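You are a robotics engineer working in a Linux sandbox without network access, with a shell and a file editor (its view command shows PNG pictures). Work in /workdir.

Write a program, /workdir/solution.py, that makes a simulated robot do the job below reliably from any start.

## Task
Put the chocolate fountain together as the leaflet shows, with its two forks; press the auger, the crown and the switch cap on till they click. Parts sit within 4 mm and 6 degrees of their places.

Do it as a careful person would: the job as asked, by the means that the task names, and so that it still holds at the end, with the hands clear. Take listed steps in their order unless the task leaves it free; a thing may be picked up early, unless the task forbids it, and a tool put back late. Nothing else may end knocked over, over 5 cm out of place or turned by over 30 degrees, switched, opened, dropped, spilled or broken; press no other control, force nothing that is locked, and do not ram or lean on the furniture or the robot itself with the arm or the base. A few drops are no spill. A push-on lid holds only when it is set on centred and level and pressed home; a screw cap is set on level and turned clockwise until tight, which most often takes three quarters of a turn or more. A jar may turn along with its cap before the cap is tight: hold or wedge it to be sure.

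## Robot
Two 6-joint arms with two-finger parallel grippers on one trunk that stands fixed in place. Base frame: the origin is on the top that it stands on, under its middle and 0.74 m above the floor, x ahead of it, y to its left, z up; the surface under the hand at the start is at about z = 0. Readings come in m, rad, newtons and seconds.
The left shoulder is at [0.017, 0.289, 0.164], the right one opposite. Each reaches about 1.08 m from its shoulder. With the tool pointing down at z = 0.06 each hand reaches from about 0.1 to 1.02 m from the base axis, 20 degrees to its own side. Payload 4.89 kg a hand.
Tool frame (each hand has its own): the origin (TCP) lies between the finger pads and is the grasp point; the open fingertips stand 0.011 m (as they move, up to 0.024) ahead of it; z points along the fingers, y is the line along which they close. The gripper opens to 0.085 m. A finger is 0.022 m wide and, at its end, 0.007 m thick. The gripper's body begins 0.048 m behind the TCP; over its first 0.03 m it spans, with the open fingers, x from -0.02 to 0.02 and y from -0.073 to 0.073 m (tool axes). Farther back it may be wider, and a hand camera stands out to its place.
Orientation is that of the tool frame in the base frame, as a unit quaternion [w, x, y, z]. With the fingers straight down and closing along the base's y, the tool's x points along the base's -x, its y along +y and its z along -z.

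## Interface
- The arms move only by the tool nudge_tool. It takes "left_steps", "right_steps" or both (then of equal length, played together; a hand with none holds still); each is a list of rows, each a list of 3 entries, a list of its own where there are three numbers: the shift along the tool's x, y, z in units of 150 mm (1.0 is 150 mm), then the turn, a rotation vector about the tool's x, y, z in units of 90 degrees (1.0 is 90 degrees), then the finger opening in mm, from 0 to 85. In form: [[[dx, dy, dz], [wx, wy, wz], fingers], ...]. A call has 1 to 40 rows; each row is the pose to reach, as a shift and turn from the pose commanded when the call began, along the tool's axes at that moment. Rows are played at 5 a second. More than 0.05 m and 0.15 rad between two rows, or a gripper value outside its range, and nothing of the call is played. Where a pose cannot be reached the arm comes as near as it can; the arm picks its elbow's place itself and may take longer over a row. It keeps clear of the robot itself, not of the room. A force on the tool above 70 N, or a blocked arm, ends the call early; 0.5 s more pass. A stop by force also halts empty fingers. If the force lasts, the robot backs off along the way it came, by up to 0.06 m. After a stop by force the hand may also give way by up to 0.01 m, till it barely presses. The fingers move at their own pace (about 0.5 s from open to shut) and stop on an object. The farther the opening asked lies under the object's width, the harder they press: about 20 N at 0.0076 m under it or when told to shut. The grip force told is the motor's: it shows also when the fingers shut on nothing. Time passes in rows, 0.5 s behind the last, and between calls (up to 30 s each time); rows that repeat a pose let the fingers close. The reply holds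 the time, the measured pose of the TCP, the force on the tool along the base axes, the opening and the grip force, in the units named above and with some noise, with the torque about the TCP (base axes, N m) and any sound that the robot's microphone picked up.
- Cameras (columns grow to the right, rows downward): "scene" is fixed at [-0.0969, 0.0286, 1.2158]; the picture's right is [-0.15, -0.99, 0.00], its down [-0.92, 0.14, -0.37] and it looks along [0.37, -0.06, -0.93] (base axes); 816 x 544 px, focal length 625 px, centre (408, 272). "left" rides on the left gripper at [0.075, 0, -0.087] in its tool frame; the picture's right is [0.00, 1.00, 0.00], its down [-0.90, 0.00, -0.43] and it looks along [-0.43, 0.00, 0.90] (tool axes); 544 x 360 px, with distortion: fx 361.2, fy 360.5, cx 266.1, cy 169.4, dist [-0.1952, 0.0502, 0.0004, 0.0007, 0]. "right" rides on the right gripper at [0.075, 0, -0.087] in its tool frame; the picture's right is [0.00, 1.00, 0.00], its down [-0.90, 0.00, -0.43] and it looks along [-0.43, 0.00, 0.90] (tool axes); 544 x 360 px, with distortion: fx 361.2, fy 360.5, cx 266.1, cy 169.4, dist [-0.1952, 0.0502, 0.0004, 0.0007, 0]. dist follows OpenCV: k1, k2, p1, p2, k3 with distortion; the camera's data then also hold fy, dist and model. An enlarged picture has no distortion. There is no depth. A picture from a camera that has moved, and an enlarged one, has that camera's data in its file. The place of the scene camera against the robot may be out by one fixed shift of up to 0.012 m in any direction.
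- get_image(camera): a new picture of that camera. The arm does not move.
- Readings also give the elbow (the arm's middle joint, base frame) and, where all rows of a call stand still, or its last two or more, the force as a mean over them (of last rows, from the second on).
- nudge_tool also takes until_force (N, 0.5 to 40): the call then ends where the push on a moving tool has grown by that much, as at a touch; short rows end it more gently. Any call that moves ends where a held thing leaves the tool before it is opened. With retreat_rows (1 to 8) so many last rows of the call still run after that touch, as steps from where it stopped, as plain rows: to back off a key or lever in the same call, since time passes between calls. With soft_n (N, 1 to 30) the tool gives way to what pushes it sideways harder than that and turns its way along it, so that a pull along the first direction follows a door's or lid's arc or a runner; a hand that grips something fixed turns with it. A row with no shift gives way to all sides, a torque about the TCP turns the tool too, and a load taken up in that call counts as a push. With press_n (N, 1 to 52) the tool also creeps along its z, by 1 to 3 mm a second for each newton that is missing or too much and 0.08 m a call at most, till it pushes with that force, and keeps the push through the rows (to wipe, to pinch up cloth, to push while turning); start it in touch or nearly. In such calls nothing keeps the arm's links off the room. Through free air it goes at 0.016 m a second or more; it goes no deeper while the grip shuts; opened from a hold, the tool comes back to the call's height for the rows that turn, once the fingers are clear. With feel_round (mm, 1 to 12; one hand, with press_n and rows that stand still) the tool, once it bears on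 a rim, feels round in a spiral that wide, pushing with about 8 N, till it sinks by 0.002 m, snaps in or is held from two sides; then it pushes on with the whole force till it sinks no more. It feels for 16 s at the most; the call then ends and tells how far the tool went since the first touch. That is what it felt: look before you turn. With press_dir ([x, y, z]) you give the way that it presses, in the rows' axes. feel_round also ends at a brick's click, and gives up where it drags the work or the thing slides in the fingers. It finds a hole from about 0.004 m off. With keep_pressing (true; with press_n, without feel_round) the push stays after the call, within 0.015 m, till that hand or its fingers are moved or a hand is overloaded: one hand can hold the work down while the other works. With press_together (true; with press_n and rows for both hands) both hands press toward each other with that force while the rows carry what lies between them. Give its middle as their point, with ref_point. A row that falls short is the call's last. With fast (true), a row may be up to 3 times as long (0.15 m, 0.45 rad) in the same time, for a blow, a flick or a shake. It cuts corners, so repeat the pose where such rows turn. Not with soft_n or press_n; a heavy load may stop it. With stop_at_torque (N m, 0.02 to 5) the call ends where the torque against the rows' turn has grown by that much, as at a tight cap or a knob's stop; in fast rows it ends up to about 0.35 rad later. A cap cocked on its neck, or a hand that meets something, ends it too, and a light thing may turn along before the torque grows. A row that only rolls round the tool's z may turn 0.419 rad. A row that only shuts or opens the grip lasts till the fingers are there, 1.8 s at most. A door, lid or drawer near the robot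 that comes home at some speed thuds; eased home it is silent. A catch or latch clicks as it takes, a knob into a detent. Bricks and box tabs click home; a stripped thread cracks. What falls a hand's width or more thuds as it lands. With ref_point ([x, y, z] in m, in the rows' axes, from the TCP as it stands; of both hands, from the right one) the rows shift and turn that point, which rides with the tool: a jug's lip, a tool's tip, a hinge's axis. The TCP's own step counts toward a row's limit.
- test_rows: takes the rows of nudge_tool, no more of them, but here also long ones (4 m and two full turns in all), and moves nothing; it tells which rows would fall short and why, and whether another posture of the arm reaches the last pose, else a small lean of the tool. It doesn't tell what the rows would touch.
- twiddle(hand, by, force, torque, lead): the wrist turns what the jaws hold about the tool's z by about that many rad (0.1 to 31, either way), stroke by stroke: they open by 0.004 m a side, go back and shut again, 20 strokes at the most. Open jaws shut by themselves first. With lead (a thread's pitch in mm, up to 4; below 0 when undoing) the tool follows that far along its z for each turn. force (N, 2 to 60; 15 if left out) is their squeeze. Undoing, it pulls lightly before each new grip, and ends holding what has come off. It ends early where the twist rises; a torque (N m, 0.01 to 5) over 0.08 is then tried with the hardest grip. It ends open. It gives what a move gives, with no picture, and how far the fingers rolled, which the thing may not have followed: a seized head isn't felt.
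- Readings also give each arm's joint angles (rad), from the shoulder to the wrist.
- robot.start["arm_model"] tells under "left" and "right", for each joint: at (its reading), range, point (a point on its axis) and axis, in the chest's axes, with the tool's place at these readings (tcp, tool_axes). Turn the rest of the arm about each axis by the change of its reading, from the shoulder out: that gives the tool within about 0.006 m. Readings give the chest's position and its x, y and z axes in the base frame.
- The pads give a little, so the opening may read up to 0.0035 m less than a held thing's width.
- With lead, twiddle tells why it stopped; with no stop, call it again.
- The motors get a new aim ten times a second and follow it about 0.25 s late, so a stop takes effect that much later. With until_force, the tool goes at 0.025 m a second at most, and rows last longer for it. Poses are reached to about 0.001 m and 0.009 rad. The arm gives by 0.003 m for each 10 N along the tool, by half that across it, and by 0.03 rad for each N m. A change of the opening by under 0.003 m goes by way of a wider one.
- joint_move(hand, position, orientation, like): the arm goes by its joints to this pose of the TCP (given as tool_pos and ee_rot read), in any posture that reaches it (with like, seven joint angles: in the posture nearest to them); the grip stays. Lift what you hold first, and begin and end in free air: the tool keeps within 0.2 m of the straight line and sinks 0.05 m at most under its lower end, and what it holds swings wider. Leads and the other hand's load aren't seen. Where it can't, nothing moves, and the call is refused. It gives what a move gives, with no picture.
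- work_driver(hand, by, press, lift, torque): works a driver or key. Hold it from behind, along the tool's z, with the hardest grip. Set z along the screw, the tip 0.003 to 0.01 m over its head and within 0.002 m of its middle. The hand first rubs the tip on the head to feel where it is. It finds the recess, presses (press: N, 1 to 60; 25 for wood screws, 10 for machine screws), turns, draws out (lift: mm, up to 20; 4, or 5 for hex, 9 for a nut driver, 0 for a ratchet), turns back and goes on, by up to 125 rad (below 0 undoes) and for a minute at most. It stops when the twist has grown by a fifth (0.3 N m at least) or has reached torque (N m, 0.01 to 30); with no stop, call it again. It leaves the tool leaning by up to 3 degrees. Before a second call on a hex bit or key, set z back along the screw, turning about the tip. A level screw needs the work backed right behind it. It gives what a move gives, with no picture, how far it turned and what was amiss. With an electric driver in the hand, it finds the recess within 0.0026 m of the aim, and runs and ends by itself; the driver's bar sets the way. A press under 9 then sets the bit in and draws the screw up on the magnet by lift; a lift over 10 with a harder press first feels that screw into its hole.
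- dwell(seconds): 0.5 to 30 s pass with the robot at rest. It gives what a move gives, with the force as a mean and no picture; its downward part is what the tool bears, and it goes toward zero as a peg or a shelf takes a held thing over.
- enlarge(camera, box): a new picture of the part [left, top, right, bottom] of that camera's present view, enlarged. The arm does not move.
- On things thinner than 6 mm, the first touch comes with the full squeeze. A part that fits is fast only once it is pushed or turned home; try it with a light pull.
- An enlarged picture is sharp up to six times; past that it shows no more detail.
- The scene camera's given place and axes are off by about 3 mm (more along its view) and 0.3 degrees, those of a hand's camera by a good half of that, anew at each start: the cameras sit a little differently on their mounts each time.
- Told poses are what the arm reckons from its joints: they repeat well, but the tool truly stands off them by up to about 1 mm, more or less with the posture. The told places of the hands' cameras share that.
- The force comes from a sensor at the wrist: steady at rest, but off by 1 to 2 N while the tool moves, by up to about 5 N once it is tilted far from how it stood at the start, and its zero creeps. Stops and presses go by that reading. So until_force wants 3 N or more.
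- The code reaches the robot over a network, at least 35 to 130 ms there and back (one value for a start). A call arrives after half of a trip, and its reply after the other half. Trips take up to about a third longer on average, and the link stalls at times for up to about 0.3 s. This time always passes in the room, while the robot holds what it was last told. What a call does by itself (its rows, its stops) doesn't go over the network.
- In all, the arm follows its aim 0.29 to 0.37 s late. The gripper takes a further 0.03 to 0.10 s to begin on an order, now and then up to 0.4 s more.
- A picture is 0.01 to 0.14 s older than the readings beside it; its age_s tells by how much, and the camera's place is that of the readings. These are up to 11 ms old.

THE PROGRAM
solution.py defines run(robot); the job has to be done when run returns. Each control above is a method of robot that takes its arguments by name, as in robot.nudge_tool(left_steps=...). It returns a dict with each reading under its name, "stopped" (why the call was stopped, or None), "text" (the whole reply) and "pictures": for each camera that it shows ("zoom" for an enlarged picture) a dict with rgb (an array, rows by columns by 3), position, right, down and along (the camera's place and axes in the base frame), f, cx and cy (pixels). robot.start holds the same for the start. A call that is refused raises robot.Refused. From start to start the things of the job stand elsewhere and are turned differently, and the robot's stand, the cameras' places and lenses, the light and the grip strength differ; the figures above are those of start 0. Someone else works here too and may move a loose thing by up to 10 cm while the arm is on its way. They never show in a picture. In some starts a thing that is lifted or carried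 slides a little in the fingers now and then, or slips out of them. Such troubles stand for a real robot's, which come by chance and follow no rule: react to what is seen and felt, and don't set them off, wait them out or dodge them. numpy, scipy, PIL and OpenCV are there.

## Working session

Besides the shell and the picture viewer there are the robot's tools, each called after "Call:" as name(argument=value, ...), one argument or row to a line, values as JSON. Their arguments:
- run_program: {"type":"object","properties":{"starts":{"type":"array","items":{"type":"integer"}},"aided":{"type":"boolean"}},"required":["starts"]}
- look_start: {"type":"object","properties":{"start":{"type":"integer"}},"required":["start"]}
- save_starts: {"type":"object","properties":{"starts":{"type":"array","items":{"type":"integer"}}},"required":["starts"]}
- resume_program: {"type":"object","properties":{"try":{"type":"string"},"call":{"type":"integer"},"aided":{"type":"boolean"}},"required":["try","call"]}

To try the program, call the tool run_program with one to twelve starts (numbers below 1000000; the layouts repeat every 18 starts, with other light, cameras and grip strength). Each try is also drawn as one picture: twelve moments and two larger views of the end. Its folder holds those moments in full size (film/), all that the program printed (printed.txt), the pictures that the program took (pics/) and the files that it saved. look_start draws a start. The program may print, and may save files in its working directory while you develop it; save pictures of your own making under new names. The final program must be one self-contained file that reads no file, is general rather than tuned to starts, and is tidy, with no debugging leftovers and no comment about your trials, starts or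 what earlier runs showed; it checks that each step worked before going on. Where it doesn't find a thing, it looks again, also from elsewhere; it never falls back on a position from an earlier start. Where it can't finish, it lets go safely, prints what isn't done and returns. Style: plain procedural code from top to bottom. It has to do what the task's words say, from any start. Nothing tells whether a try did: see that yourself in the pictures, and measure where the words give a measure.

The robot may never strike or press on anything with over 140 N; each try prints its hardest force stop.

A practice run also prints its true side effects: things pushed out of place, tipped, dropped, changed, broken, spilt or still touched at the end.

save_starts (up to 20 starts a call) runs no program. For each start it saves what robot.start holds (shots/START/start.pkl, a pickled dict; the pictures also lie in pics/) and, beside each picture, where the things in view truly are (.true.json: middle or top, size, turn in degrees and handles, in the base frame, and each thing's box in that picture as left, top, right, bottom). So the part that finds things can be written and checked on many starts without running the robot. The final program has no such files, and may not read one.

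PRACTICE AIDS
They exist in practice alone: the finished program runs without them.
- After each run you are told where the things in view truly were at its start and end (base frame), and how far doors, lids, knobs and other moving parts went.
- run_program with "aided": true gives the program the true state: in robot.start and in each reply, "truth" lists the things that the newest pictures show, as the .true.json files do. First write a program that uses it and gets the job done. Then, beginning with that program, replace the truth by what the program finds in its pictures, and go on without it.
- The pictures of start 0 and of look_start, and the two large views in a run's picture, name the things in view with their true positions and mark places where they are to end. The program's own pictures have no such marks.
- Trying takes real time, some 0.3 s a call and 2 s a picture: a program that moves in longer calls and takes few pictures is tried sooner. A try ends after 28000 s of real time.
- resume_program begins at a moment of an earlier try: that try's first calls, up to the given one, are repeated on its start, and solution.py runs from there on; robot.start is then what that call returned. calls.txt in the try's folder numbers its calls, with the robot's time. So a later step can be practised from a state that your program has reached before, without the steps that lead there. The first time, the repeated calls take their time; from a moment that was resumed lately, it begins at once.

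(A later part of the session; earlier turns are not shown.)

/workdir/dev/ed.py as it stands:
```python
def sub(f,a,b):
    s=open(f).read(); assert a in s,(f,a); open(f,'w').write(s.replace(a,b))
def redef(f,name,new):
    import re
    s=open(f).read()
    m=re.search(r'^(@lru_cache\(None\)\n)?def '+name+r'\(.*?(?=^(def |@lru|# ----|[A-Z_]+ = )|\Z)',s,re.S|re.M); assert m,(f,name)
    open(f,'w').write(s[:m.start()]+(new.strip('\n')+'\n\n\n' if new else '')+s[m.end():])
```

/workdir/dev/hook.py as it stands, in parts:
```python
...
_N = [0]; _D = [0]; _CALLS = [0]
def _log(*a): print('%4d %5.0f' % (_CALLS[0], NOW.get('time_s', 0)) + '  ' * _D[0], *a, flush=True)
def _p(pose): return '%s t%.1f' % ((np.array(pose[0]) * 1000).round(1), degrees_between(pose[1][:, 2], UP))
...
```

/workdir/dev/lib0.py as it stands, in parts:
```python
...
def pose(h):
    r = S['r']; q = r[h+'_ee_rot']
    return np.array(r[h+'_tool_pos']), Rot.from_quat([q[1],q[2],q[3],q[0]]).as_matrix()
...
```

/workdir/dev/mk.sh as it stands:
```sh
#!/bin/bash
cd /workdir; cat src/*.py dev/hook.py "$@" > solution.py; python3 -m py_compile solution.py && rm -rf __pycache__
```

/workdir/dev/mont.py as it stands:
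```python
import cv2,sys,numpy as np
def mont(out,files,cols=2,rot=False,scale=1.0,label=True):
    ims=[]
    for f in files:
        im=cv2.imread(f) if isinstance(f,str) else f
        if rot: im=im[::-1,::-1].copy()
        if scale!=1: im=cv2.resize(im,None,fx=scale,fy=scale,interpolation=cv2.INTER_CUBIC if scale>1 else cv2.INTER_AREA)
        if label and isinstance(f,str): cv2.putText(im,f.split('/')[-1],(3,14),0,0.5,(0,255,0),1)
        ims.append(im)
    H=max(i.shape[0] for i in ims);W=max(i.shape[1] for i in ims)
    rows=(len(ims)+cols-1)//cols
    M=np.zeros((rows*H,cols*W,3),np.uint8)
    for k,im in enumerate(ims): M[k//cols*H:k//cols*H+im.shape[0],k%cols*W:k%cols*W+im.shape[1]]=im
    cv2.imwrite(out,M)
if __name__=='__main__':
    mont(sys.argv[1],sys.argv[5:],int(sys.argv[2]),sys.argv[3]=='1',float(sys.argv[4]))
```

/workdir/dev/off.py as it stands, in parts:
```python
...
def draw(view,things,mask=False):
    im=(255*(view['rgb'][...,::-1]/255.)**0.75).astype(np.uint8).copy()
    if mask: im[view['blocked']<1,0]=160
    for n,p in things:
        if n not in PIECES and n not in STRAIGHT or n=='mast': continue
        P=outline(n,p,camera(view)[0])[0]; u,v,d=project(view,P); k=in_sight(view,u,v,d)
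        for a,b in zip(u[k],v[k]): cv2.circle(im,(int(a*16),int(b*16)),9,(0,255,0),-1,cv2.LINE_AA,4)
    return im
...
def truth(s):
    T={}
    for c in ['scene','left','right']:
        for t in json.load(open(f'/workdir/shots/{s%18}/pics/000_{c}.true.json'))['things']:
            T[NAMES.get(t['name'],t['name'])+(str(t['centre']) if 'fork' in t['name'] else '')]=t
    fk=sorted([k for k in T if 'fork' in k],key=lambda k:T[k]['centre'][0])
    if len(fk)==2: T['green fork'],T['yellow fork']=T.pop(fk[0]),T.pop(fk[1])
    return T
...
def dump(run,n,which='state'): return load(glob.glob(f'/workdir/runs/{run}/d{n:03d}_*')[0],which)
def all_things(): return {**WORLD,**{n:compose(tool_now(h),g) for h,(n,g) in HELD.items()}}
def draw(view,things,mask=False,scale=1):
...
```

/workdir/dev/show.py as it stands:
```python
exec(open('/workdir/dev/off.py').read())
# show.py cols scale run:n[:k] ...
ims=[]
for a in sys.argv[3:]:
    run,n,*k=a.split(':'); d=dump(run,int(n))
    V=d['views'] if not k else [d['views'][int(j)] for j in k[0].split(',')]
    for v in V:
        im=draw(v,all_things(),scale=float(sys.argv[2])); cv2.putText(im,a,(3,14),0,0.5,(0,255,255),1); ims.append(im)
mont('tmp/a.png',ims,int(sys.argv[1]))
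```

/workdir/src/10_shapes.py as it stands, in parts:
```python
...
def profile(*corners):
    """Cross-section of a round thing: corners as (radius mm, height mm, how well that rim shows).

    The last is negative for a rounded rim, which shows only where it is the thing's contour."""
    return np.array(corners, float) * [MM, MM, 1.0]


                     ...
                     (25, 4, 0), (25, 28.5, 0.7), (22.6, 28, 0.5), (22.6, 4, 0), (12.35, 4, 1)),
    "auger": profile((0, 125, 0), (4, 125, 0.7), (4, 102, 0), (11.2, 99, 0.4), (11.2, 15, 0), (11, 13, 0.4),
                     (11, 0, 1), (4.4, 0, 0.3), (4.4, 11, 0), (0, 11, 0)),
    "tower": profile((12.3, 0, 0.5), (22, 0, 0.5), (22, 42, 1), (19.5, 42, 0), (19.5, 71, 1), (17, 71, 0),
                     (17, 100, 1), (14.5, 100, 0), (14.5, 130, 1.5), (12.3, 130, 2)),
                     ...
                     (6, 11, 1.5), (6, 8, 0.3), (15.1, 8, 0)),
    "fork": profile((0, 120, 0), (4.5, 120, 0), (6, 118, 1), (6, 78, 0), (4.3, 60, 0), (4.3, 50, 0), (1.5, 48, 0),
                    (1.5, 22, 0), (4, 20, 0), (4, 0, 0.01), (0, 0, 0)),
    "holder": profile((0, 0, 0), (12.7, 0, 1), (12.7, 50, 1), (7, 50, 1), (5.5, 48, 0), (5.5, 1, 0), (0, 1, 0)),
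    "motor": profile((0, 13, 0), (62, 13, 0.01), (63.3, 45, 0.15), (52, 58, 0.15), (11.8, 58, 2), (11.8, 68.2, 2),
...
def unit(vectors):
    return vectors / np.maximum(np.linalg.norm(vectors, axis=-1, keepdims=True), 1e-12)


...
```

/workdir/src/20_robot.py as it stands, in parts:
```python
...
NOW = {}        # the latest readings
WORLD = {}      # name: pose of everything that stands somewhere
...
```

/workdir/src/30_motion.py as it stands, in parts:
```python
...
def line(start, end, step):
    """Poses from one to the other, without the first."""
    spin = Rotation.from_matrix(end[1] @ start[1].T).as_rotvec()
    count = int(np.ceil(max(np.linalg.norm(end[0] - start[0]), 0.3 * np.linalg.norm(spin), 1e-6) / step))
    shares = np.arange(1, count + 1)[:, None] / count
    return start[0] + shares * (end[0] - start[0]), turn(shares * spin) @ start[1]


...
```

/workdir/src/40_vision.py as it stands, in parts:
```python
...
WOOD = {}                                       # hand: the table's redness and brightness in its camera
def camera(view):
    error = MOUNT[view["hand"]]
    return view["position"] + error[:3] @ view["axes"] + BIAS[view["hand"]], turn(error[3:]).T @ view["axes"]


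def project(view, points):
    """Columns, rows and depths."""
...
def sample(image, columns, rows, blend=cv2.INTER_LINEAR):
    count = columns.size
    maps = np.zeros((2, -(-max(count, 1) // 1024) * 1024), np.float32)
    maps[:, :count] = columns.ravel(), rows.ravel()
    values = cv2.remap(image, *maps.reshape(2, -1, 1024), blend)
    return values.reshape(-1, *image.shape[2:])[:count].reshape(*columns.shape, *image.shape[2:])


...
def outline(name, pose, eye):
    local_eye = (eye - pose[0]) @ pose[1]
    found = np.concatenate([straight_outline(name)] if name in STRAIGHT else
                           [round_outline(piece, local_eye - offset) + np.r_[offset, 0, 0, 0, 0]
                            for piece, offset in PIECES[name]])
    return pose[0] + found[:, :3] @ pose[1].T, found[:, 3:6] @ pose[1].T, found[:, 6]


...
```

```bash
cd /workdir && ls -la --time-style=full-iso runs/010_start3 | awk '{print $7,$9}' | sed -n '4,6p;58,70p' | cut -c1-60; python3 - <<'E'
exec(open('/workdir/dev/off.py').read())
d=dump('010_start7',1); V=d['views']; d=dump('010_start7',2); W=d['views']
ims=[draw(v,{}) for v in (V[0],V[3],V[4],V[7])]+[draw(v,{'base':WORLD['base']}) for v in W]
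mont('tmp/a.png',ims,3); print(WOOD)
E
```

```text
00:00:00.000000000 calls.txt
17:12:39.348789857 d001_survey_.pkl
17:13:43.382948280 d002_calibrate_left.pkl
17:31:51.498233780 d054_check_grip_left.pkl
17:31:58.284091774 d055_check_grip_left.pkl
17:31:58.299660185 d056_line_up_left.pkl
17:35:15.020196570 d057_seated_left_green_fork.pkl
17:35:52.348848611 film
00:00:00.000000000 film.png
17:35:14.994424842 pics
17:35:18.576847187 printed.txt
17:12:00.516305044 solution.py
{'left': (np.float32(0.7485876), np.float32(4.2503376)), 'right': (np.float32(0.8328444), np.float32(4.4382133))}
```

View /workdir/tmp/a.png

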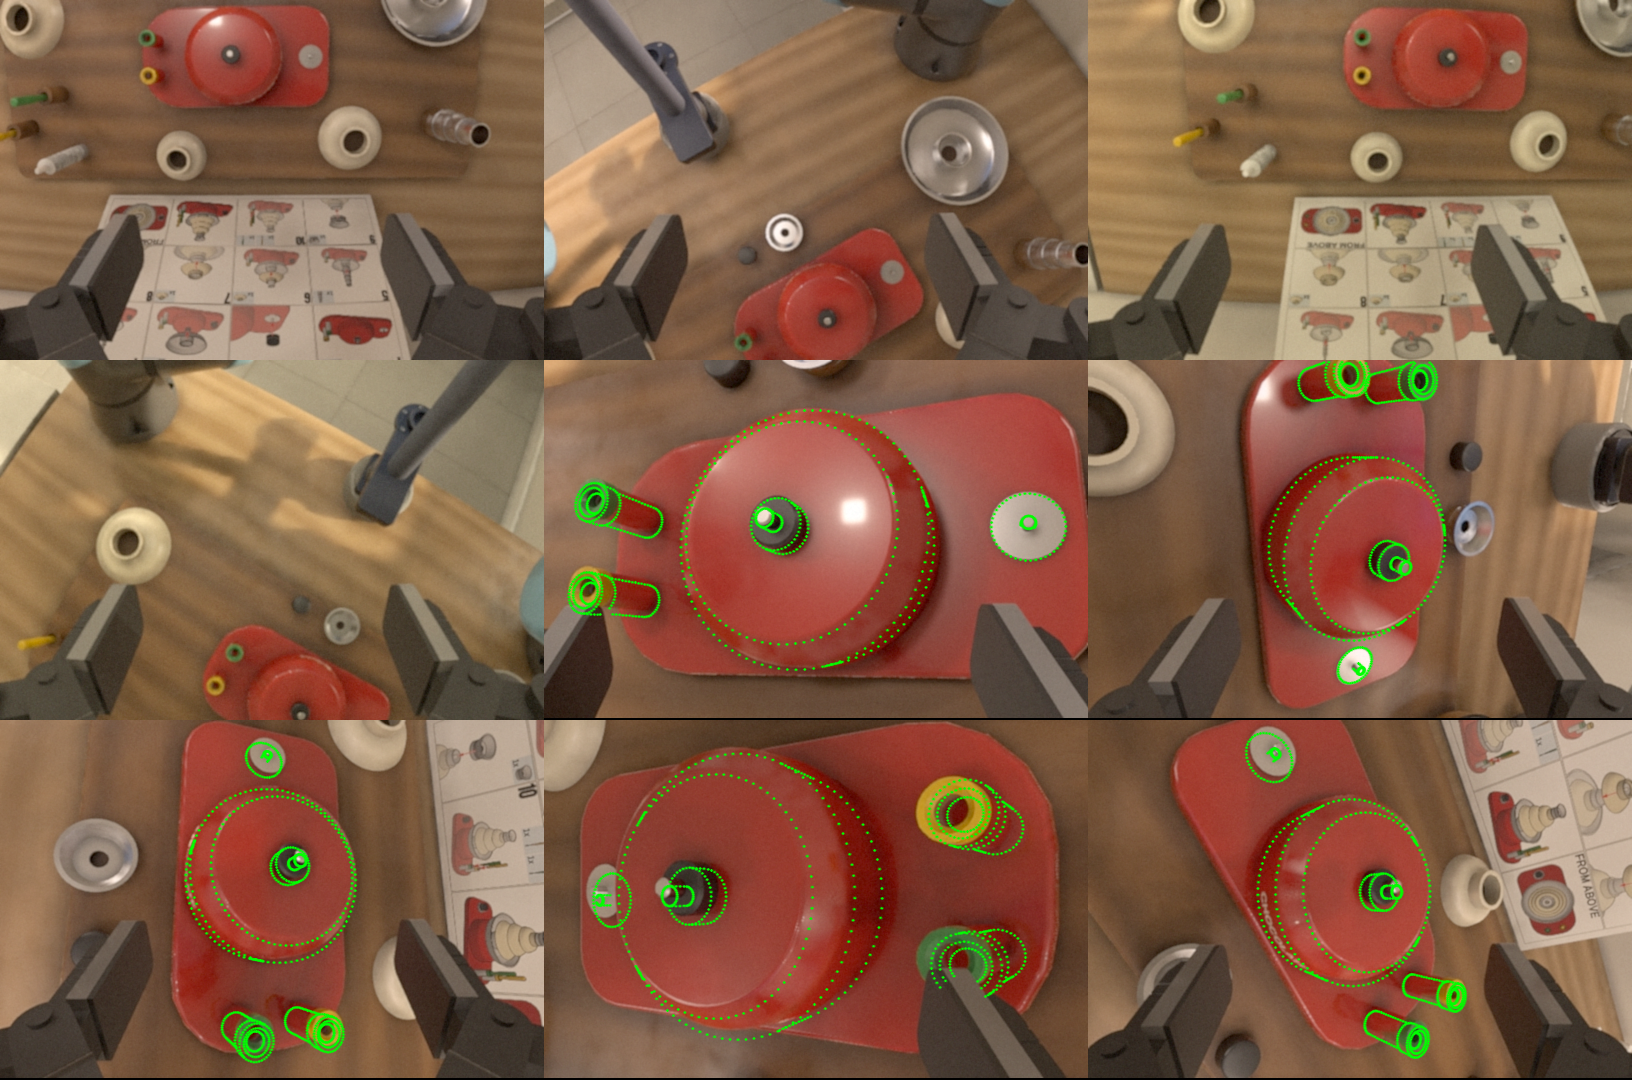

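```bash
cd /workdir && R=010_start3; python3 dev/show.py 3 1 $R:13 $R:19 $R:24 $R:25 $R:31 $R:43 $R:49 $R:54 $R:55
```

```text
(no output)
```

View /workdir/tmp/a.png

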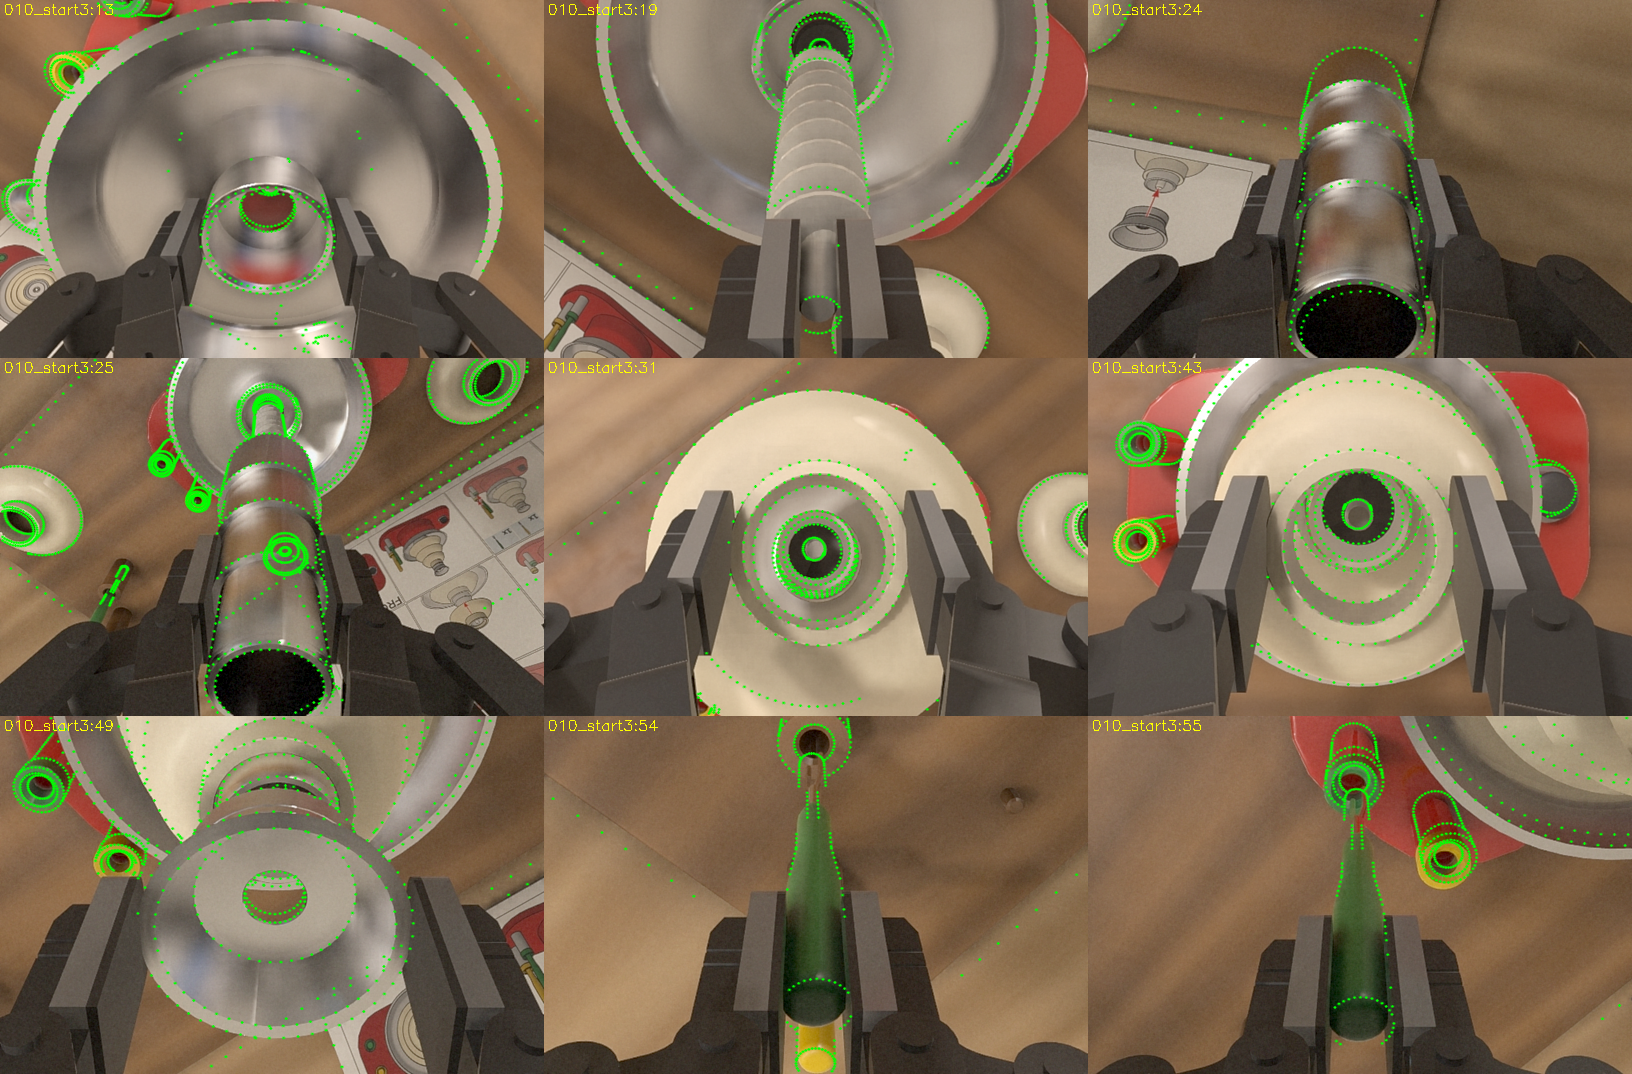

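```bash
cd /workdir && python3 - <<'E'
exec(open('/workdir/dev/off.py').read())
ims=[]
def rect(v,name,pose,zs,half=0.016,res=0.00017):
    # picture resampled on the plane through the axis that faces the camera
    eye=camera(v)[0]; z=pose[1][:,2]; y=unit(np.cross(z,eye-pose[0]))
    Z,Y=np.meshgrid(np.arange(zs[1],zs[0],-res),np.arange(-half,half,res),indexing='ij')
    P=pose[0]+Z[...,None]*z+Y[...,None]*y
    im=sample(v['rgb'],*project(v,P)[:2],cv2.INTER_CUBIC)[...,::-1]; im=(255*(im/255.)**0.7).astype(np.uint8).copy()
    for k in np.arange(0,zs[1]*1000,10): 
        r=int((zs[1]-k/1000)/res); cv2.line(im,(0,r),(12,r),(0,255,255),1); cv2.putText(im,str(int(k)),(14,r+4),0,0.4,(0,255,255),1)
    pts=outline(name,pose,eye)[0]; n=np.cross(y,z); t=((pose[0]-eye)@n)/((pts-eye)@n); Q=eye+t[:,None]*(pts-eye)-pose[0]
    for a,b in zip((Q@y+half)/res,(zs[1]-Q@z)/res): cv2.circle(im,(int(a),int(b)),1,(0,255,0),-1)
    return im
for n,name in ((16,'auger'),(52,'green fork')):
    d=dump('010_start3',n)
    for v in d['views']: ims.append(rect(v,name,WORLD[name],(-0.015,0.145)))
for n,name in ((18,'auger'),(54,'green fork'),(55,'green fork')):
    d=dump('010_start3',n); ims.append(rect(d['views'][0],name,all_things()[name],(-0.015,0.145)))
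mont('tmp/a.png',ims,7)
E
```

```text
(no output)
```

View /workdir/tmp/a.png

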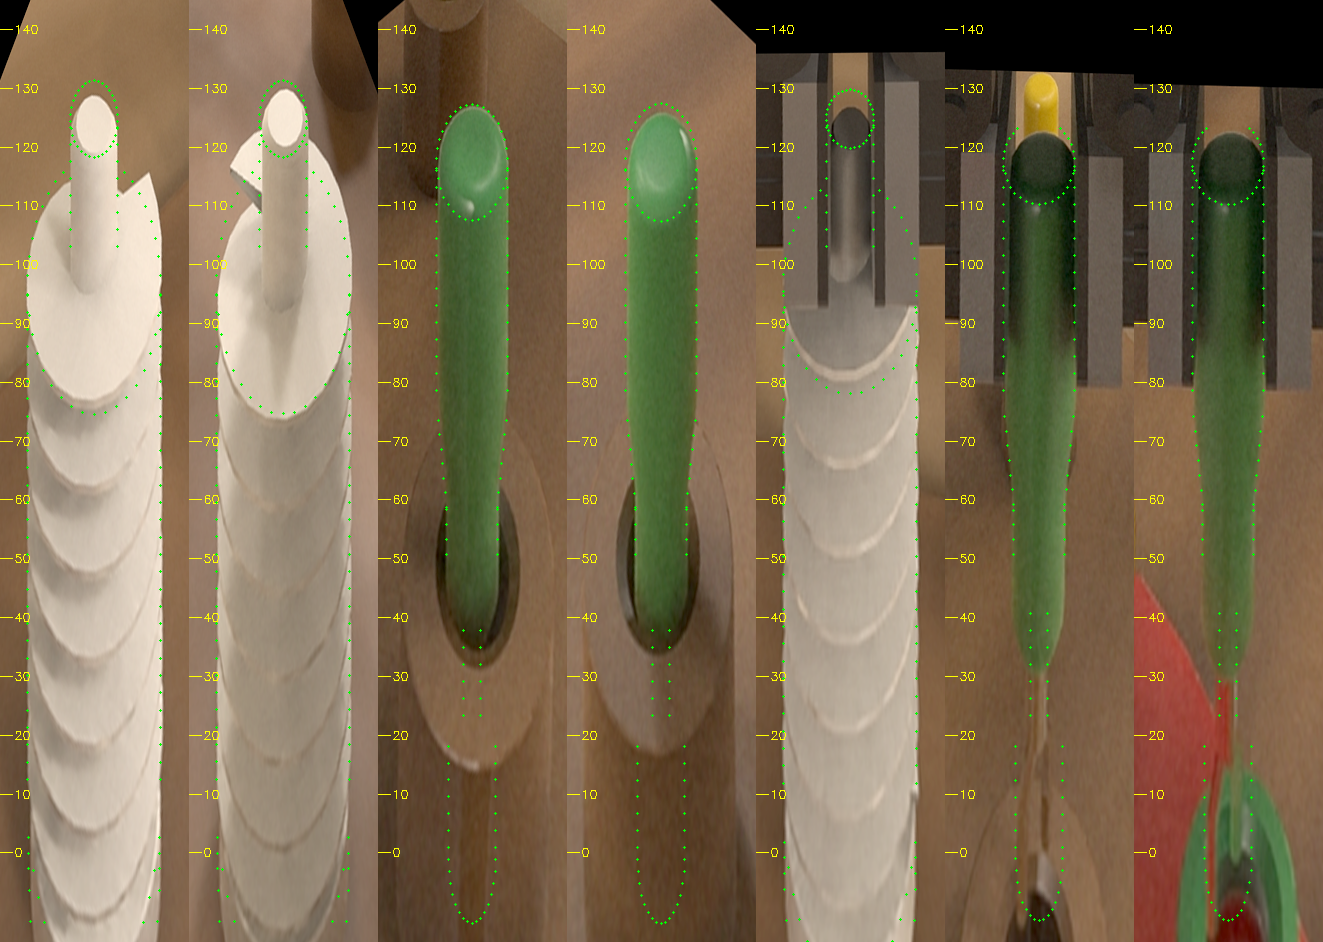

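```bash
cd /workdir && python3 - <<'E'
exec(open('dev/ed.py').read())
f='src/10_shapes.py'
s=open(f).read()
a=s.index('    "auger": profile('); b=s.index('    "tower": profile(')
s=s[:a]+'''    "auger": profile((0, 11, 0), (4.4, 11, 0), (4.4, 0, 0.3), (11, 0, -1), (11.2, 101, 0), (4, 102, 0), (4, 123, -1),
                     (3.1, 124.6, 2), (0, 124.6, 0)),
'''+s[b:]
a=s.index('    "fork": profile('); b=s.index('    "holder": profile(')
s=s[:a]+'''    "fork": profile((0, 0, 0), (1.5, 0, 0), (1.5, 41, 0), (4.2, 42, -1), (4.4, 60, 0), (6, 80, 0), (6, 116, -2),
                    (5.5, 118, -2), (4.3, 119.2, -2), (0, 119.4, 0)),
'''+s[b:]
open(f,'w').write(s)
sub('dev/hook.py',"def _log(*a): print('%4d %5.0f' % (_CALLS[0], NOW.get('time_s', 0)) + '  ' * _D[0], *a, flush=True)","_F = open('log.txt', 'w')\ndef _log(*a): print('%4d %4.0f' % (_CALLS[0], NOW.get('time_s', 0)) + ' ' * _D[0], *a, flush=True, file=_F)")
E
cat > dev/e6.py <<'E'
def find_room(views): pass
def find_parts(*a): raise SystemExit
_run2=run
def run(robot):
    try: _run2(robot)
    except SystemExit: pass
E
dev/mk.sh dev/e6.py
```

```text
(no output)
```

Call:
run_program(
  starts=[20,26,27,28,29,30,31,32,33,34,35,41],
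)

```text
start 20: the program ran to its end; ended at 29 s after 30 calls; force stops 0; side effects: none; picture: runs/011_start20/film.png
truly, at the start (base frame, m): fountain basin middle [0.262, 0.273, 0.032], turned 175.0 degrees; fountain tower middle [0.477, 0.382, 0.08], turned -124.0 degrees; large tier middle [0.231, -0.243, 0.031], turned 171.0 degrees; middle tier middle [0.473, 0.226, 0.031], turned 172.0 degrees; small tier middle [0.443, -0.12, 0.031], turned -90.0 degrees; dipping fork middle [0.379, -0.23, 0.075], turned -90.0 degrees; dipping fork middle [0.429, -0.29, 0.075], turned -90.0 degrees; auger middle [0.468, -0.205, 0.078], turned -90.0 degrees; fountain crown middle [0.179, -0.088, 0.02], turned -108.0 degrees; switch cap middle [0.51, -0.117, 0.024], turned 107.0 degrees; fountain leaflet middle [0.646, 0.028, 0.133], turned -90.0 degrees; fountain base middle [0.333, 0.04, 0.056], turned -90.0 degrees; walnut board middle [0.353, 0.04, 0.033], turned -90.0 degrees
truly, at the end (base frame, m): fountain basin middle [0.262, 0.273, 0.032], turned 175.0 degrees; fountain tower middle [0.477, 0.382, 0.08], turned -124.0 degrees; large tier middle [0.231, -0.243, 0.031], turned 171.0 degrees; middle tier middle [0.473, 0.226, 0.031], turned 172.0 degrees; small tier middle [0.443, -0.12, 0.031], turned -90.0 degrees; dipping fork middle [0.379, -0.23, 0.075], turned -90.0 degrees; dipping fork middle [0.429, -0.29, 0.075], turned -90.0 degrees; auger middle [0.468, -0.205, 0.078], turned -90.0 degrees; fountain crown middle [0.179, -0.088, 0.02], turned -108.0 degrees; switch cap middle [0.51, -0.117, 0.024], turned 107.0 degrees

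start 26: the program ran to its end; ended at 31 s after 30 calls; force stops 0; side effects: none; picture: runs/011_start26/film.png
truly, at the start (base frame, m): fountain basin middle [0.263, 0.299, 0.032], turned 160.0 degrees; fountain tower middle [0.418, 0.262, 0.08], turned 144.0 degrees; large tier middle [0.197, -0.281, 0.031], turned -20.0 degrees; middle tier middle [0.544, 0.294, 0.025], turned -130.0 degrees; small tier middle [0.443, -0.17, 0.031], turned -90.0 degrees; dipping fork middle [0.379, -0.28, 0.075], turned -90.0 degrees; dipping fork middle [0.429, -0.34, 0.075], turned -90.0 degrees; auger middle [0.468, -0.255, 0.078], turned -90.0 degrees; fountain crown middle [0.465, 0.016, 0.027], turned -105.0 degrees; switch cap middle [0.173, -0.066, 0.009], turned -137.0 degrees; fountain leaflet middle [0.641, -0.082, 0.133], turned -89.0 degrees; fountain base middle [0.333, -0.01, 0.056], turned -90.0 degrees; walnut board middle [0.353, -0.01, 0.033], turned -90.0 degrees
truly, at the end (base frame, m): fountain basin middle [0.263, 0.299, 0.032], turned 160.0 degrees; fountain tower middle [0.418, 0.262, 0.08], turned 144.0 degrees; large tier middle [0.197, -0.281, 0.031], turned -20.0 degrees; middle tier middle [0.544, 0.294, 0.025], turned -130.0 degrees; small tier middle [0.443, -0.17, 0.031], turned -90.0 degrees; dipping fork middle [0.379, -0.28, 0.075], turned -90.0 degrees; dipping fork middle [0.429, -0.34, 0.075], turned -90.0 degrees; auger middle [0.468, -0.255, 0.078], turned -90.0 degrees; fountain crown middle [0.465, 0.016, 0.027], turned -105.0 degrees; switch cap middle [0.173, -0.066, 0.009], turned -137.0 degrees

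start 27: the program ran to its end; ended at 32 s after 30 calls; force stops 0; side effects: none; picture: runs/011_start27/film.png
truly, at the start (base frame, m): fountain basin middle [0.212, 0.272, 0.032], turned 179.0 degrees; fountain tower middle [0.419, 0.366, 0.08], turned -18.0 degrees; large tier middle [0.331, -0.35, 0.027], turned 81.0 degrees; middle tier middle [0.482, 0.237, 0.031], turned -91.0 degrees; small tier middle [0.471, -0.056, 0.031], turned -30.0 degrees; dipping fork middle [0.379, -0.23, 0.075], turned -90.0 degrees; dipping fork middle [0.429, -0.29, 0.075], turned -90.0 degrees; auger middle [0.468, -0.205, 0.078], turned -90.0 degrees; fountain crown middle [0.168, -0.015, 0.021], turned 84.0 degrees; switch cap middle [0.354, -0.133, 0.024], turned 97.0 degrees; fountain leaflet middle [0.649, 0.059, 0.133], turned -90.0 degrees; fountain base middle [0.333, 0.04, 0.056], turned -90.0 degrees; walnut board middle [0.353, 0.04, 0.033], turned -90.0 degrees
truly, at the end (base frame, m): fountain basin middle [0.212, 0.272, 0.032], turned 179.0 degrees; fountain tower middle [0.419, 0.366, 0.08], turned -18.0 degrees; large tier middle [0.331, -0.35, 0.027], turned 81.0 degrees; middle tier middle [0.482, 0.237, 0.031], turned -91.0 degrees; small tier middle [0.471, -0.056, 0.031], turned -30.0 degrees; dipping fork middle [0.379, -0.23, 0.075], turned -90.0 degrees; dipping fork middle [0.429, -0.29, 0.075], turned -90.0 degrees; auger middle [0.468, -0.205, 0.078], turned -90.0 degrees; fountain crown middle [0.168, -0.015, 0.021], turned 84.0 degrees; switch cap middle [0.354, -0.133, 0.024], turned 97.0 degrees

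start 28: the program ran to its end; ended at 31 s after 30 calls; force stops 0; side effects: none; picture: runs/011_start28/film.png
truly, at the start (base frame, m): fountain basin middle [0.331, 0.386, 0.032], turned -126.0 degrees; fountain tower middle [0.648, 0.316, 0.02], turned 92.0 degrees; large tier middle [0.236, -0.203, 0.031], turned -34.0 degrees; middle tier middle [0.451, 0.21, 0.031], turned -90.0 degrees; small tier middle [0.503, -0.292, 0.031], turned 106.0 degrees; dipping fork middle [0.379, -0.23, 0.075], turned -90.0 degrees; dipping fork middle [0.429, -0.29, 0.075], turned -90.0 degrees; auger middle [0.468, -0.205, 0.078], turned -90.0 degrees; fountain crown middle [0.468, -0.02, 0.027], turned -90.0 degrees; fountain leaflet middle [0.64, 0.024, 0.133], turned -88.0 degrees; walnut board middle [0.353, 0.04, 0.033], turned -90.0 degrees
truly, at the end (base frame, m): fountain basin middle [0.331, 0.386, 0.032], turned -126.0 degrees; fountain tower middle [0.648, 0.316, 0.02], turned 92.0 degrees; large tier middle [0.236, -0.203, 0.031], turned -34.0 degrees; middle tier middle [0.451, 0.21, 0.031], turned -90.0 degrees; small tier middle [0.503, -0.292, 0.031], turned 106.0 degrees; dipping fork middle [0.379, -0.23, 0.075], turned -90.0 degrees; dipping fork middle [0.429, -0.29, 0.075], turned -90.0 degrees; auger middle [0.468, -0.205, 0.078], turned -90.0 degrees; fountain crown middle [0.468, -0.02, 0.027], turned -90.0 degrees; switch cap middle [0.233, 0.055, 0.024], turned -62.0 degrees

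start 29: the program ran to its end; ended at 33 s after 30 calls; force stops 0; side effects: none; picture: runs/011_start29/film.png
truly, at the start (base frame, m): fountain basin middle [0.226, 0.265, 0.032], turned -64.0 degrees; fountain tower middle [0.451, 0.286, 0.08], turned 28.0 degrees; large tier middle [0.168, -0.107, 0.027], turned -93.0 degrees; middle tier middle [0.446, 0.177, 0.031], turned 10.0 degrees; small tier middle [0.522, -0.427, 0.025], turned 121.0 degrees; dipping fork middle [0.379, -0.33, 0.075], turned -90.0 degrees; dipping fork middle [0.429, -0.39, 0.075], turned -90.0 degrees; auger middle [0.468, -0.305, 0.078], turned -90.0 degrees; fountain crown middle [0.482, -0.082, 0.027], turned -23.0 degrees; switch cap middle [0.507, 0.032, 0.024], turned -165.0 degrees; fountain leaflet middle [0.636, -0.074, 0.133], turned -90.0 degrees; fountain base middle [0.333, -0.06, 0.056], turned -90.0 degrees; walnut board middle [0.353, -0.06, 0.033], turned -90.0 degrees
truly, at the end (base frame, m): fountain basin middle [0.226, 0.265, 0.032], turned -64.0 degrees; fountain tower middle [0.451, 0.286, 0.08], turned 28.0 degrees; large tier middle [0.168, -0.107, 0.027], turned -93.0 degrees; middle tier middle [0.446, 0.177, 0.031], turned 10.0 degrees; small tier middle [0.522, -0.427, 0.025], turned 121.0 degrees; dipping fork middle [0.379, -0.33, 0.075], turned -90.0 degrees; dipping fork middle [0.429, -0.39, 0.075], turned -90.0 degrees; auger middle [0.468, -0.305, 0.078], turned -90.0 degrees; fountain crown middle [0.482, -0.082, 0.027], turned -23.0 degrees; switch cap middle [0.507, 0.032, 0.024], turned -165.0 degrees

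start 30: the program ran to its end; ended at 30 s after 30 calls; force stops 0; side effects: none; picture: runs/011_start30/film.png
truly, at the start (base frame, m): fountain basin middle [0.205, 0.225, 0.032], turned 95.0 degrees; large tier middle [0.217, -0.311, 0.031], turned 150.0 degrees; middle tier middle [0.474, 0.081, 0.031], turned 10.0 degrees; small tier middle [0.514, -0.431, 0.025], turned -131.0 degrees; dipping fork middle [0.379, -0.33, 0.075], turned -90.0 degrees; dipping fork middle [0.429, -0.39, 0.075], turned -90.0 degrees; auger middle [0.468, -0.305, 0.078], turned -90.0 degrees; fountain crown middle [0.485, -0.085, 0.027], turned 5.0 degrees; switch cap middle [0.533, 0.194, 0.013], turned 90.0 degrees; fountain leaflet middle [0.64, -0.06, 0.133], turned -90.0 degrees; fountain base middle [0.333, -0.06, 0.056], turned -90.0 degrees; walnut board middle [0.353, -0.06, 0.033], turned -90.0 degrees
truly, at the end (base frame, m): fountain basin middle [0.205, 0.225, 0.032], turned 95.0 degrees; fountain tower middle [0.374, 0.27, 0.08], turned -68.0 degrees; large tier middle [0.217, -0.311, 0.031], turned 150.0 degrees; middle tier middle [0.474, 0.081, 0.031], turned 10.0 degrees; small tier middle [0.514, -0.431, 0.025], turned -131.0 degrees; dipping fork middle [0.379, -0.33, 0.075], turned -90.0 degrees; dipping fork middle [0.429, -0.39, 0.075], turned -90.0 degrees; auger middle [0.468, -0.305, 0.078], turned -90.0 degrees; fountain crown middle [0.485, -0.085, 0.027], turned 5.0 degrees; switch cap middle [0.533, 0.194, 0.013], turned 90.0 degrees

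start 31: the program ran to its end; ended at 31 s after 30 calls; force stops 0; side effects: none; picture: runs/011_start31/film.png
truly, at the start (base frame, m): fountain basin middle [0.222, 0.206, 0.032], turned -130.0 degrees; fountain tower middle [0.501, 0.224, 0.08], turned -113.0 degrees; large tier middle [0.267, -0.356, 0.031], turned -42.0 degrees; middle tier middle [0.476, 0.036, 0.031], turned -100.0 degrees; small tier middle [0.443, -0.22, 0.031], turned -90.0 degrees; dipping fork middle [0.379, -0.33, 0.075], turned -90.0 degrees; dipping fork middle [0.43, -0.39, 0.075], turned -90.0 degrees; auger middle [0.468, -0.305, 0.078], turned -90.0 degrees; fountain crown middle [0.465, -0.098, 0.027], turned 12.0 degrees; switch cap middle [0.42, -0.339, 0.024], turned 75.0 degrees; fountain leaflet middle [0.642, -0.044, 0.133], turned -89.0 degrees; fountain base middle [0.333, -0.06, 0.056], turned -90.0 degrees; walnut board middle [0.353, -0.06, 0.033], turned -90.0 degrees
truly, at the end (base frame, m): fountain basin middle [0.222, 0.206, 0.032], turned -130.0 degrees; fountain tower middle [0.501, 0.224, 0.08], turned -113.0 degrees; large tier middle [0.267, -0.356, 0.031], turned -42.0 degrees; middle tier middle [0.476, 0.036, 0.031], turned -100.0 degrees; small tier middle [0.443, -0.22, 0.031], turned -90.0 degrees; dipping fork middle [0.379, -0.33, 0.075], turned -90.0 degrees; dipping fork middle [0.43, -0.39, 0.075], turned -90.0 degrees; auger middle [0.468, -0.305, 0.078], turned -90.0 degrees; fountain crown middle [0.465, -0.098, 0.027], turned 12.0 degrees; switch cap middle [0.42, -0.339, 0.024], turned 75.0 degrees

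start 32: the program ran to its end; ended at 31 s after 30 calls; force stops 0; side effects: none; picture: runs/011_start32/film.png
truly, at the start (base frame, m): fountain basin middle [0.181, 0.243, 0.032], turned -69.0 degrees; fountain tower middle [0.395, 0.33, 0.08], turned -103.0 degrees; large tier middle [0.125, -0.188, 0.028], turned -4.0 degrees; middle tier middle [0.401, 0.16, 0.031], turned -90.0 degrees; small tier middle [0.393, -0.17, 0.031], turned -90.0 degrees; dipping fork middle [0.329, -0.28, 0.075], turned -90.0 degrees; dipping fork middle [0.379, -0.34, 0.075], turned -90.0 degrees; auger middle [0.418, -0.255, 0.078], turned -90.0 degrees; fountain crown middle [0.13, -0.054, 0.02], turned -118.0 degrees; switch cap middle [0.442, 0.255, 0.024], turned 84.0 degrees; fountain leaflet middle [0.589, -0.032, 0.133], turned -94.0 degrees; fountain base middle [0.283, -0.01, 0.056], turned -90.0 degrees; walnut board middle [0.303, -0.01, 0.033], turned -90.0 degrees
truly, at the end (base frame, m): fountain basin middle [0.181, 0.243, 0.032], turned -69.0 degrees; fountain tower middle [0.395, 0.33, 0.08], turned -103.0 degrees; large tier middle [0.125, -0.188, 0.028], turned -4.0 degrees; middle tier middle [0.401, 0.16, 0.031], turned -90.0 degrees; small tier middle [0.393, -0.17, 0.031], turned -90.0 degrees; dipping fork middle [0.329, -0.28, 0.075], turned -90.0 degrees; dipping fork middle [0.379, -0.34, 0.075], turned -90.0 degrees; auger middle [0.418, -0.255, 0.078], turned -90.0 degrees; fountain crown middle [0.13, -0.054, 0.02], turned -118.0 degrees; switch cap middle [0.442, 0.255, 0.024], turned 84.0 degrees

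start 33: the program ran to its end; ended at 29 s after 30 calls; force stops 0; side effects: none; picture: runs/011_start33/film.png
truly, at the start (base frame, m): fountain basin middle [0.243, 0.323, 0.032], turned -157.0 degrees; fountain tower middle [0.494, 0.336, 0.08], turned -52.0 degrees; large tier middle [0.271, -0.251, 0.031], turned 26.0 degrees; middle tier middle [0.451, 0.21, 0.031], turned -90.0 degrees; small tier middle [0.483, -0.125, 0.031], turned 171.0 degrees; dipping fork middle [0.379, -0.23, 0.075], turned -90.0 degrees; dipping fork middle [0.429, -0.29, 0.075], turned -90.0 degrees; auger middle [0.468, -0.205, 0.078], turned -90.0 degrees; fountain crown middle [0.474, 0.103, 0.027], turned 96.0 degrees; switch cap middle [0.135, 0.053, 0.013], turned -134.0 degrees; fountain leaflet middle [0.645, 0.027, 0.133], turned -89.0 degrees; fountain base middle [0.333, 0.04, 0.056], turned -90.0 degrees; walnut board middle [0.353, 0.04, 0.033], turned -90.0 degrees
truly, at the end (base frame, m): fountain basin middle [0.243, 0.323, 0.032], turned -157.0 degrees; fountain tower middle [0.494, 0.336, 0.08], turned -52.0 degrees; large tier middle [0.271, -0.251, 0.031], turned 26.0 degrees; middle tier middle [0.451, 0.21, 0.031], turned -90.0 degrees; small tier middle [0.483, -0.125, 0.031], turned 171.0 degrees; dipping fork middle [0.379, -0.23, 0.075], turned -90.0 degrees; dipping fork middle [0.429, -0.29, 0.075], turned -90.0 degrees; auger middle [0.468, -0.205, 0.078], turned -90.0 degrees; fountain crown middle [0.474, 0.103, 0.027], turned 96.0 degrees; switch cap middle [0.135, 0.053, 0.013], turned -134.0 degrees

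start 34: the program ran to its end; ended at 29 s after 30 calls; force stops 0; side effects: none; picture: runs/011_start34/film.png
truly, at the start (base frame, m): fountain basin middle [0.309, 0.384, 0.032], turned -98.0 degrees; fountain tower middle [0.477, 0.408, 0.08], turned -115.0 degrees; large tier middle [0.167, -0.198, 0.026], turned 144.0 degrees; middle tier middle [0.451, 0.21, 0.031], turned -90.0 degrees; small tier middle [0.467, -0.369, 0.016], turned 108.0 degrees; dipping fork middle [0.379, -0.23, 0.075], turned -90.0 degrees; dipping fork middle [0.429, -0.29, 0.075], turned -90.0 degrees; auger middle [0.468, -0.205, 0.078], turned -90.0 degrees; fountain crown middle [0.491, -0.275, 0.027], turned 77.0 degrees; switch cap middle [0.354, -0.179, 0.024], turned 10.0 degrees; fountain leaflet middle [0.645, 0.057, 0.133], turned -90.0 degrees; fountain base middle [0.333, 0.04, 0.056], turned -90.0 degrees; walnut board middle [0.353, 0.04, 0.033], turned -90.0 degrees
truly, at the end (base frame, m): fountain basin middle [0.309, 0.384, 0.032], turned -98.0 degrees; fountain tower middle [0.477, 0.408, 0.08], turned -115.0 degrees; large tier middle [0.167, -0.198, 0.026], turned 144.0 degrees; middle tier middle [0.451, 0.21, 0.031], turned -90.0 degrees; small tier middle [0.467, -0.369, 0.016], turned 108.0 degrees; dipping fork middle [0.379, -0.23, 0.075], turned -90.0 degrees; dipping fork middle [0.429, -0.29, 0.075], turned -90.0 degrees; auger middle [0.468, -0.205, 0.078], turned -90.0 degrees; fountain crown middle [0.491, -0.275, 0.027], turned 77.0 degrees; switch cap middle [0.354, -0.179, 0.024], turned 10.0 degrees

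start 35: the program ran to its end; ended at 32 s after 30 calls; force stops 0; side effects: none; picture: runs/011_start35/film.png
truly, at the start (base frame, m): fountain basin middle [0.243, 0.276, 0.032], turned 18.0 degrees; fountain tower middle [0.537, 0.264, 0.065], turned 75.0 degrees; large tier middle [0.162, -0.276, 0.026], turned -118.0 degrees; middle tier middle [0.451, 0.153, 0.031], turned 110.0 degrees; small tier middle [0.443, -0.22, 0.031], turned -90.0 degrees; dipping fork middle [0.379, -0.33, 0.075], turned -90.0 degrees; dipping fork middle [0.43, -0.39, 0.075], turned -90.0 degrees; auger middle [0.468, -0.305, 0.078], turned -90.0 degrees; fountain crown middle [0.369, -0.403, 0.027], turned -78.0 degrees; switch cap middle [0.176, -0.029, 0.009], turned 105.0 degrees; fountain leaflet middle [0.638, -0.135, 0.133], turned -93.0 degrees; fountain base middle [0.333, -0.06, 0.056], turned -90.0 degrees; walnut board middle [0.353, -0.06, 0.033], turned -90.0 degrees
truly, at the end (base frame, m): fountain basin middle [0.243, 0.276, 0.032], turned 18.0 degrees; fountain tower middle [0.537, 0.264, 0.065], turned 75.0 degrees; large tier middle [0.162, -0.276, 0.026], turned -118.0 degrees; middle tier middle [0.451, 0.153, 0.031], turned 110.0 degrees; small tier middle [0.443, -0.22, 0.031], turned -90.0 degrees; dipping fork middle [0.379, -0.33, 0.075], turned -90.0 degrees; dipping fork middle [0.43, -0.39, 0.075], turned -90.0 degrees; auger middle [0.468, -0.305, 0.078], turned -90.0 degrees; fountain crown middle [0.369, -0.403, 0.027], turned -78.0 degrees; switch cap middle [0.176, -0.029, 0.009], turned 105.0 degrees

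start 41: the program ran to its end; ended at 31 s after 30 calls; force stops 0; side effects: none; picture: runs/011_start41/film.png
truly, at the start (base frame, m): fountain basin middle [0.25, 0.357, 0.032], turned -120.0 degrees; fountain tower middle [-0.002, 0.176, 0.02], turned -91.0 degrees; large tier middle [0.123, 0.051, 0.027], turned -102.0 degrees; middle tier middle [0.502, 0.327, 0.024], turned -87.0 degrees; small tier middle [0.268, -0.298, 0.031], turned -90.0 degrees; dipping fork middle [0.329, -0.23, 0.075], turned -90.0 degrees; dipping fork middle [0.379, -0.29, 0.075], turned -90.0 degrees; auger middle [0.418, -0.205, 0.078], turned -90.0 degrees; fountain crown middle [0.443, -0.009, 0.027], turned 142.0 degrees; switch cap middle [0.414, 0.144, 0.024], turned 113.0 degrees; fountain leaflet middle [0.597, 0.023, 0.133], turned -91.0 degrees; fountain base middle [0.283, 0.04, 0.056], turned -90.0 degrees; walnut board middle [0.303, 0.04, 0.033], turned -90.0 degrees
truly, at the end (base frame, m): fountain basin middle [0.25, 0.357, 0.032], turned -120.0 degrees; fountain tower middle [-0.002, 0.176, 0.02], turned -91.0 degrees; large tier middle [0.123, 0.051, 0.027], turned -102.0 degrees; middle tier middle [0.502, 0.327, 0.024], turned -87.0 degrees; small tier middle [0.268, -0.298, 0.031], turned -90.0 degrees; dipping fork middle [0.329, -0.23, 0.075], turned -90.0 degrees; dipping fork middle [0.379, -0.29, 0.075], turned -90.0 degrees; auger middle [0.418, -0.205, 0.078], turned -90.0 degrees; fountain crown middle [0.443, -0.009, 0.027], turned 142.0 degrees; switch cap middle [0.414, 0.144, 0.024], turned 113.0 degrees
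```

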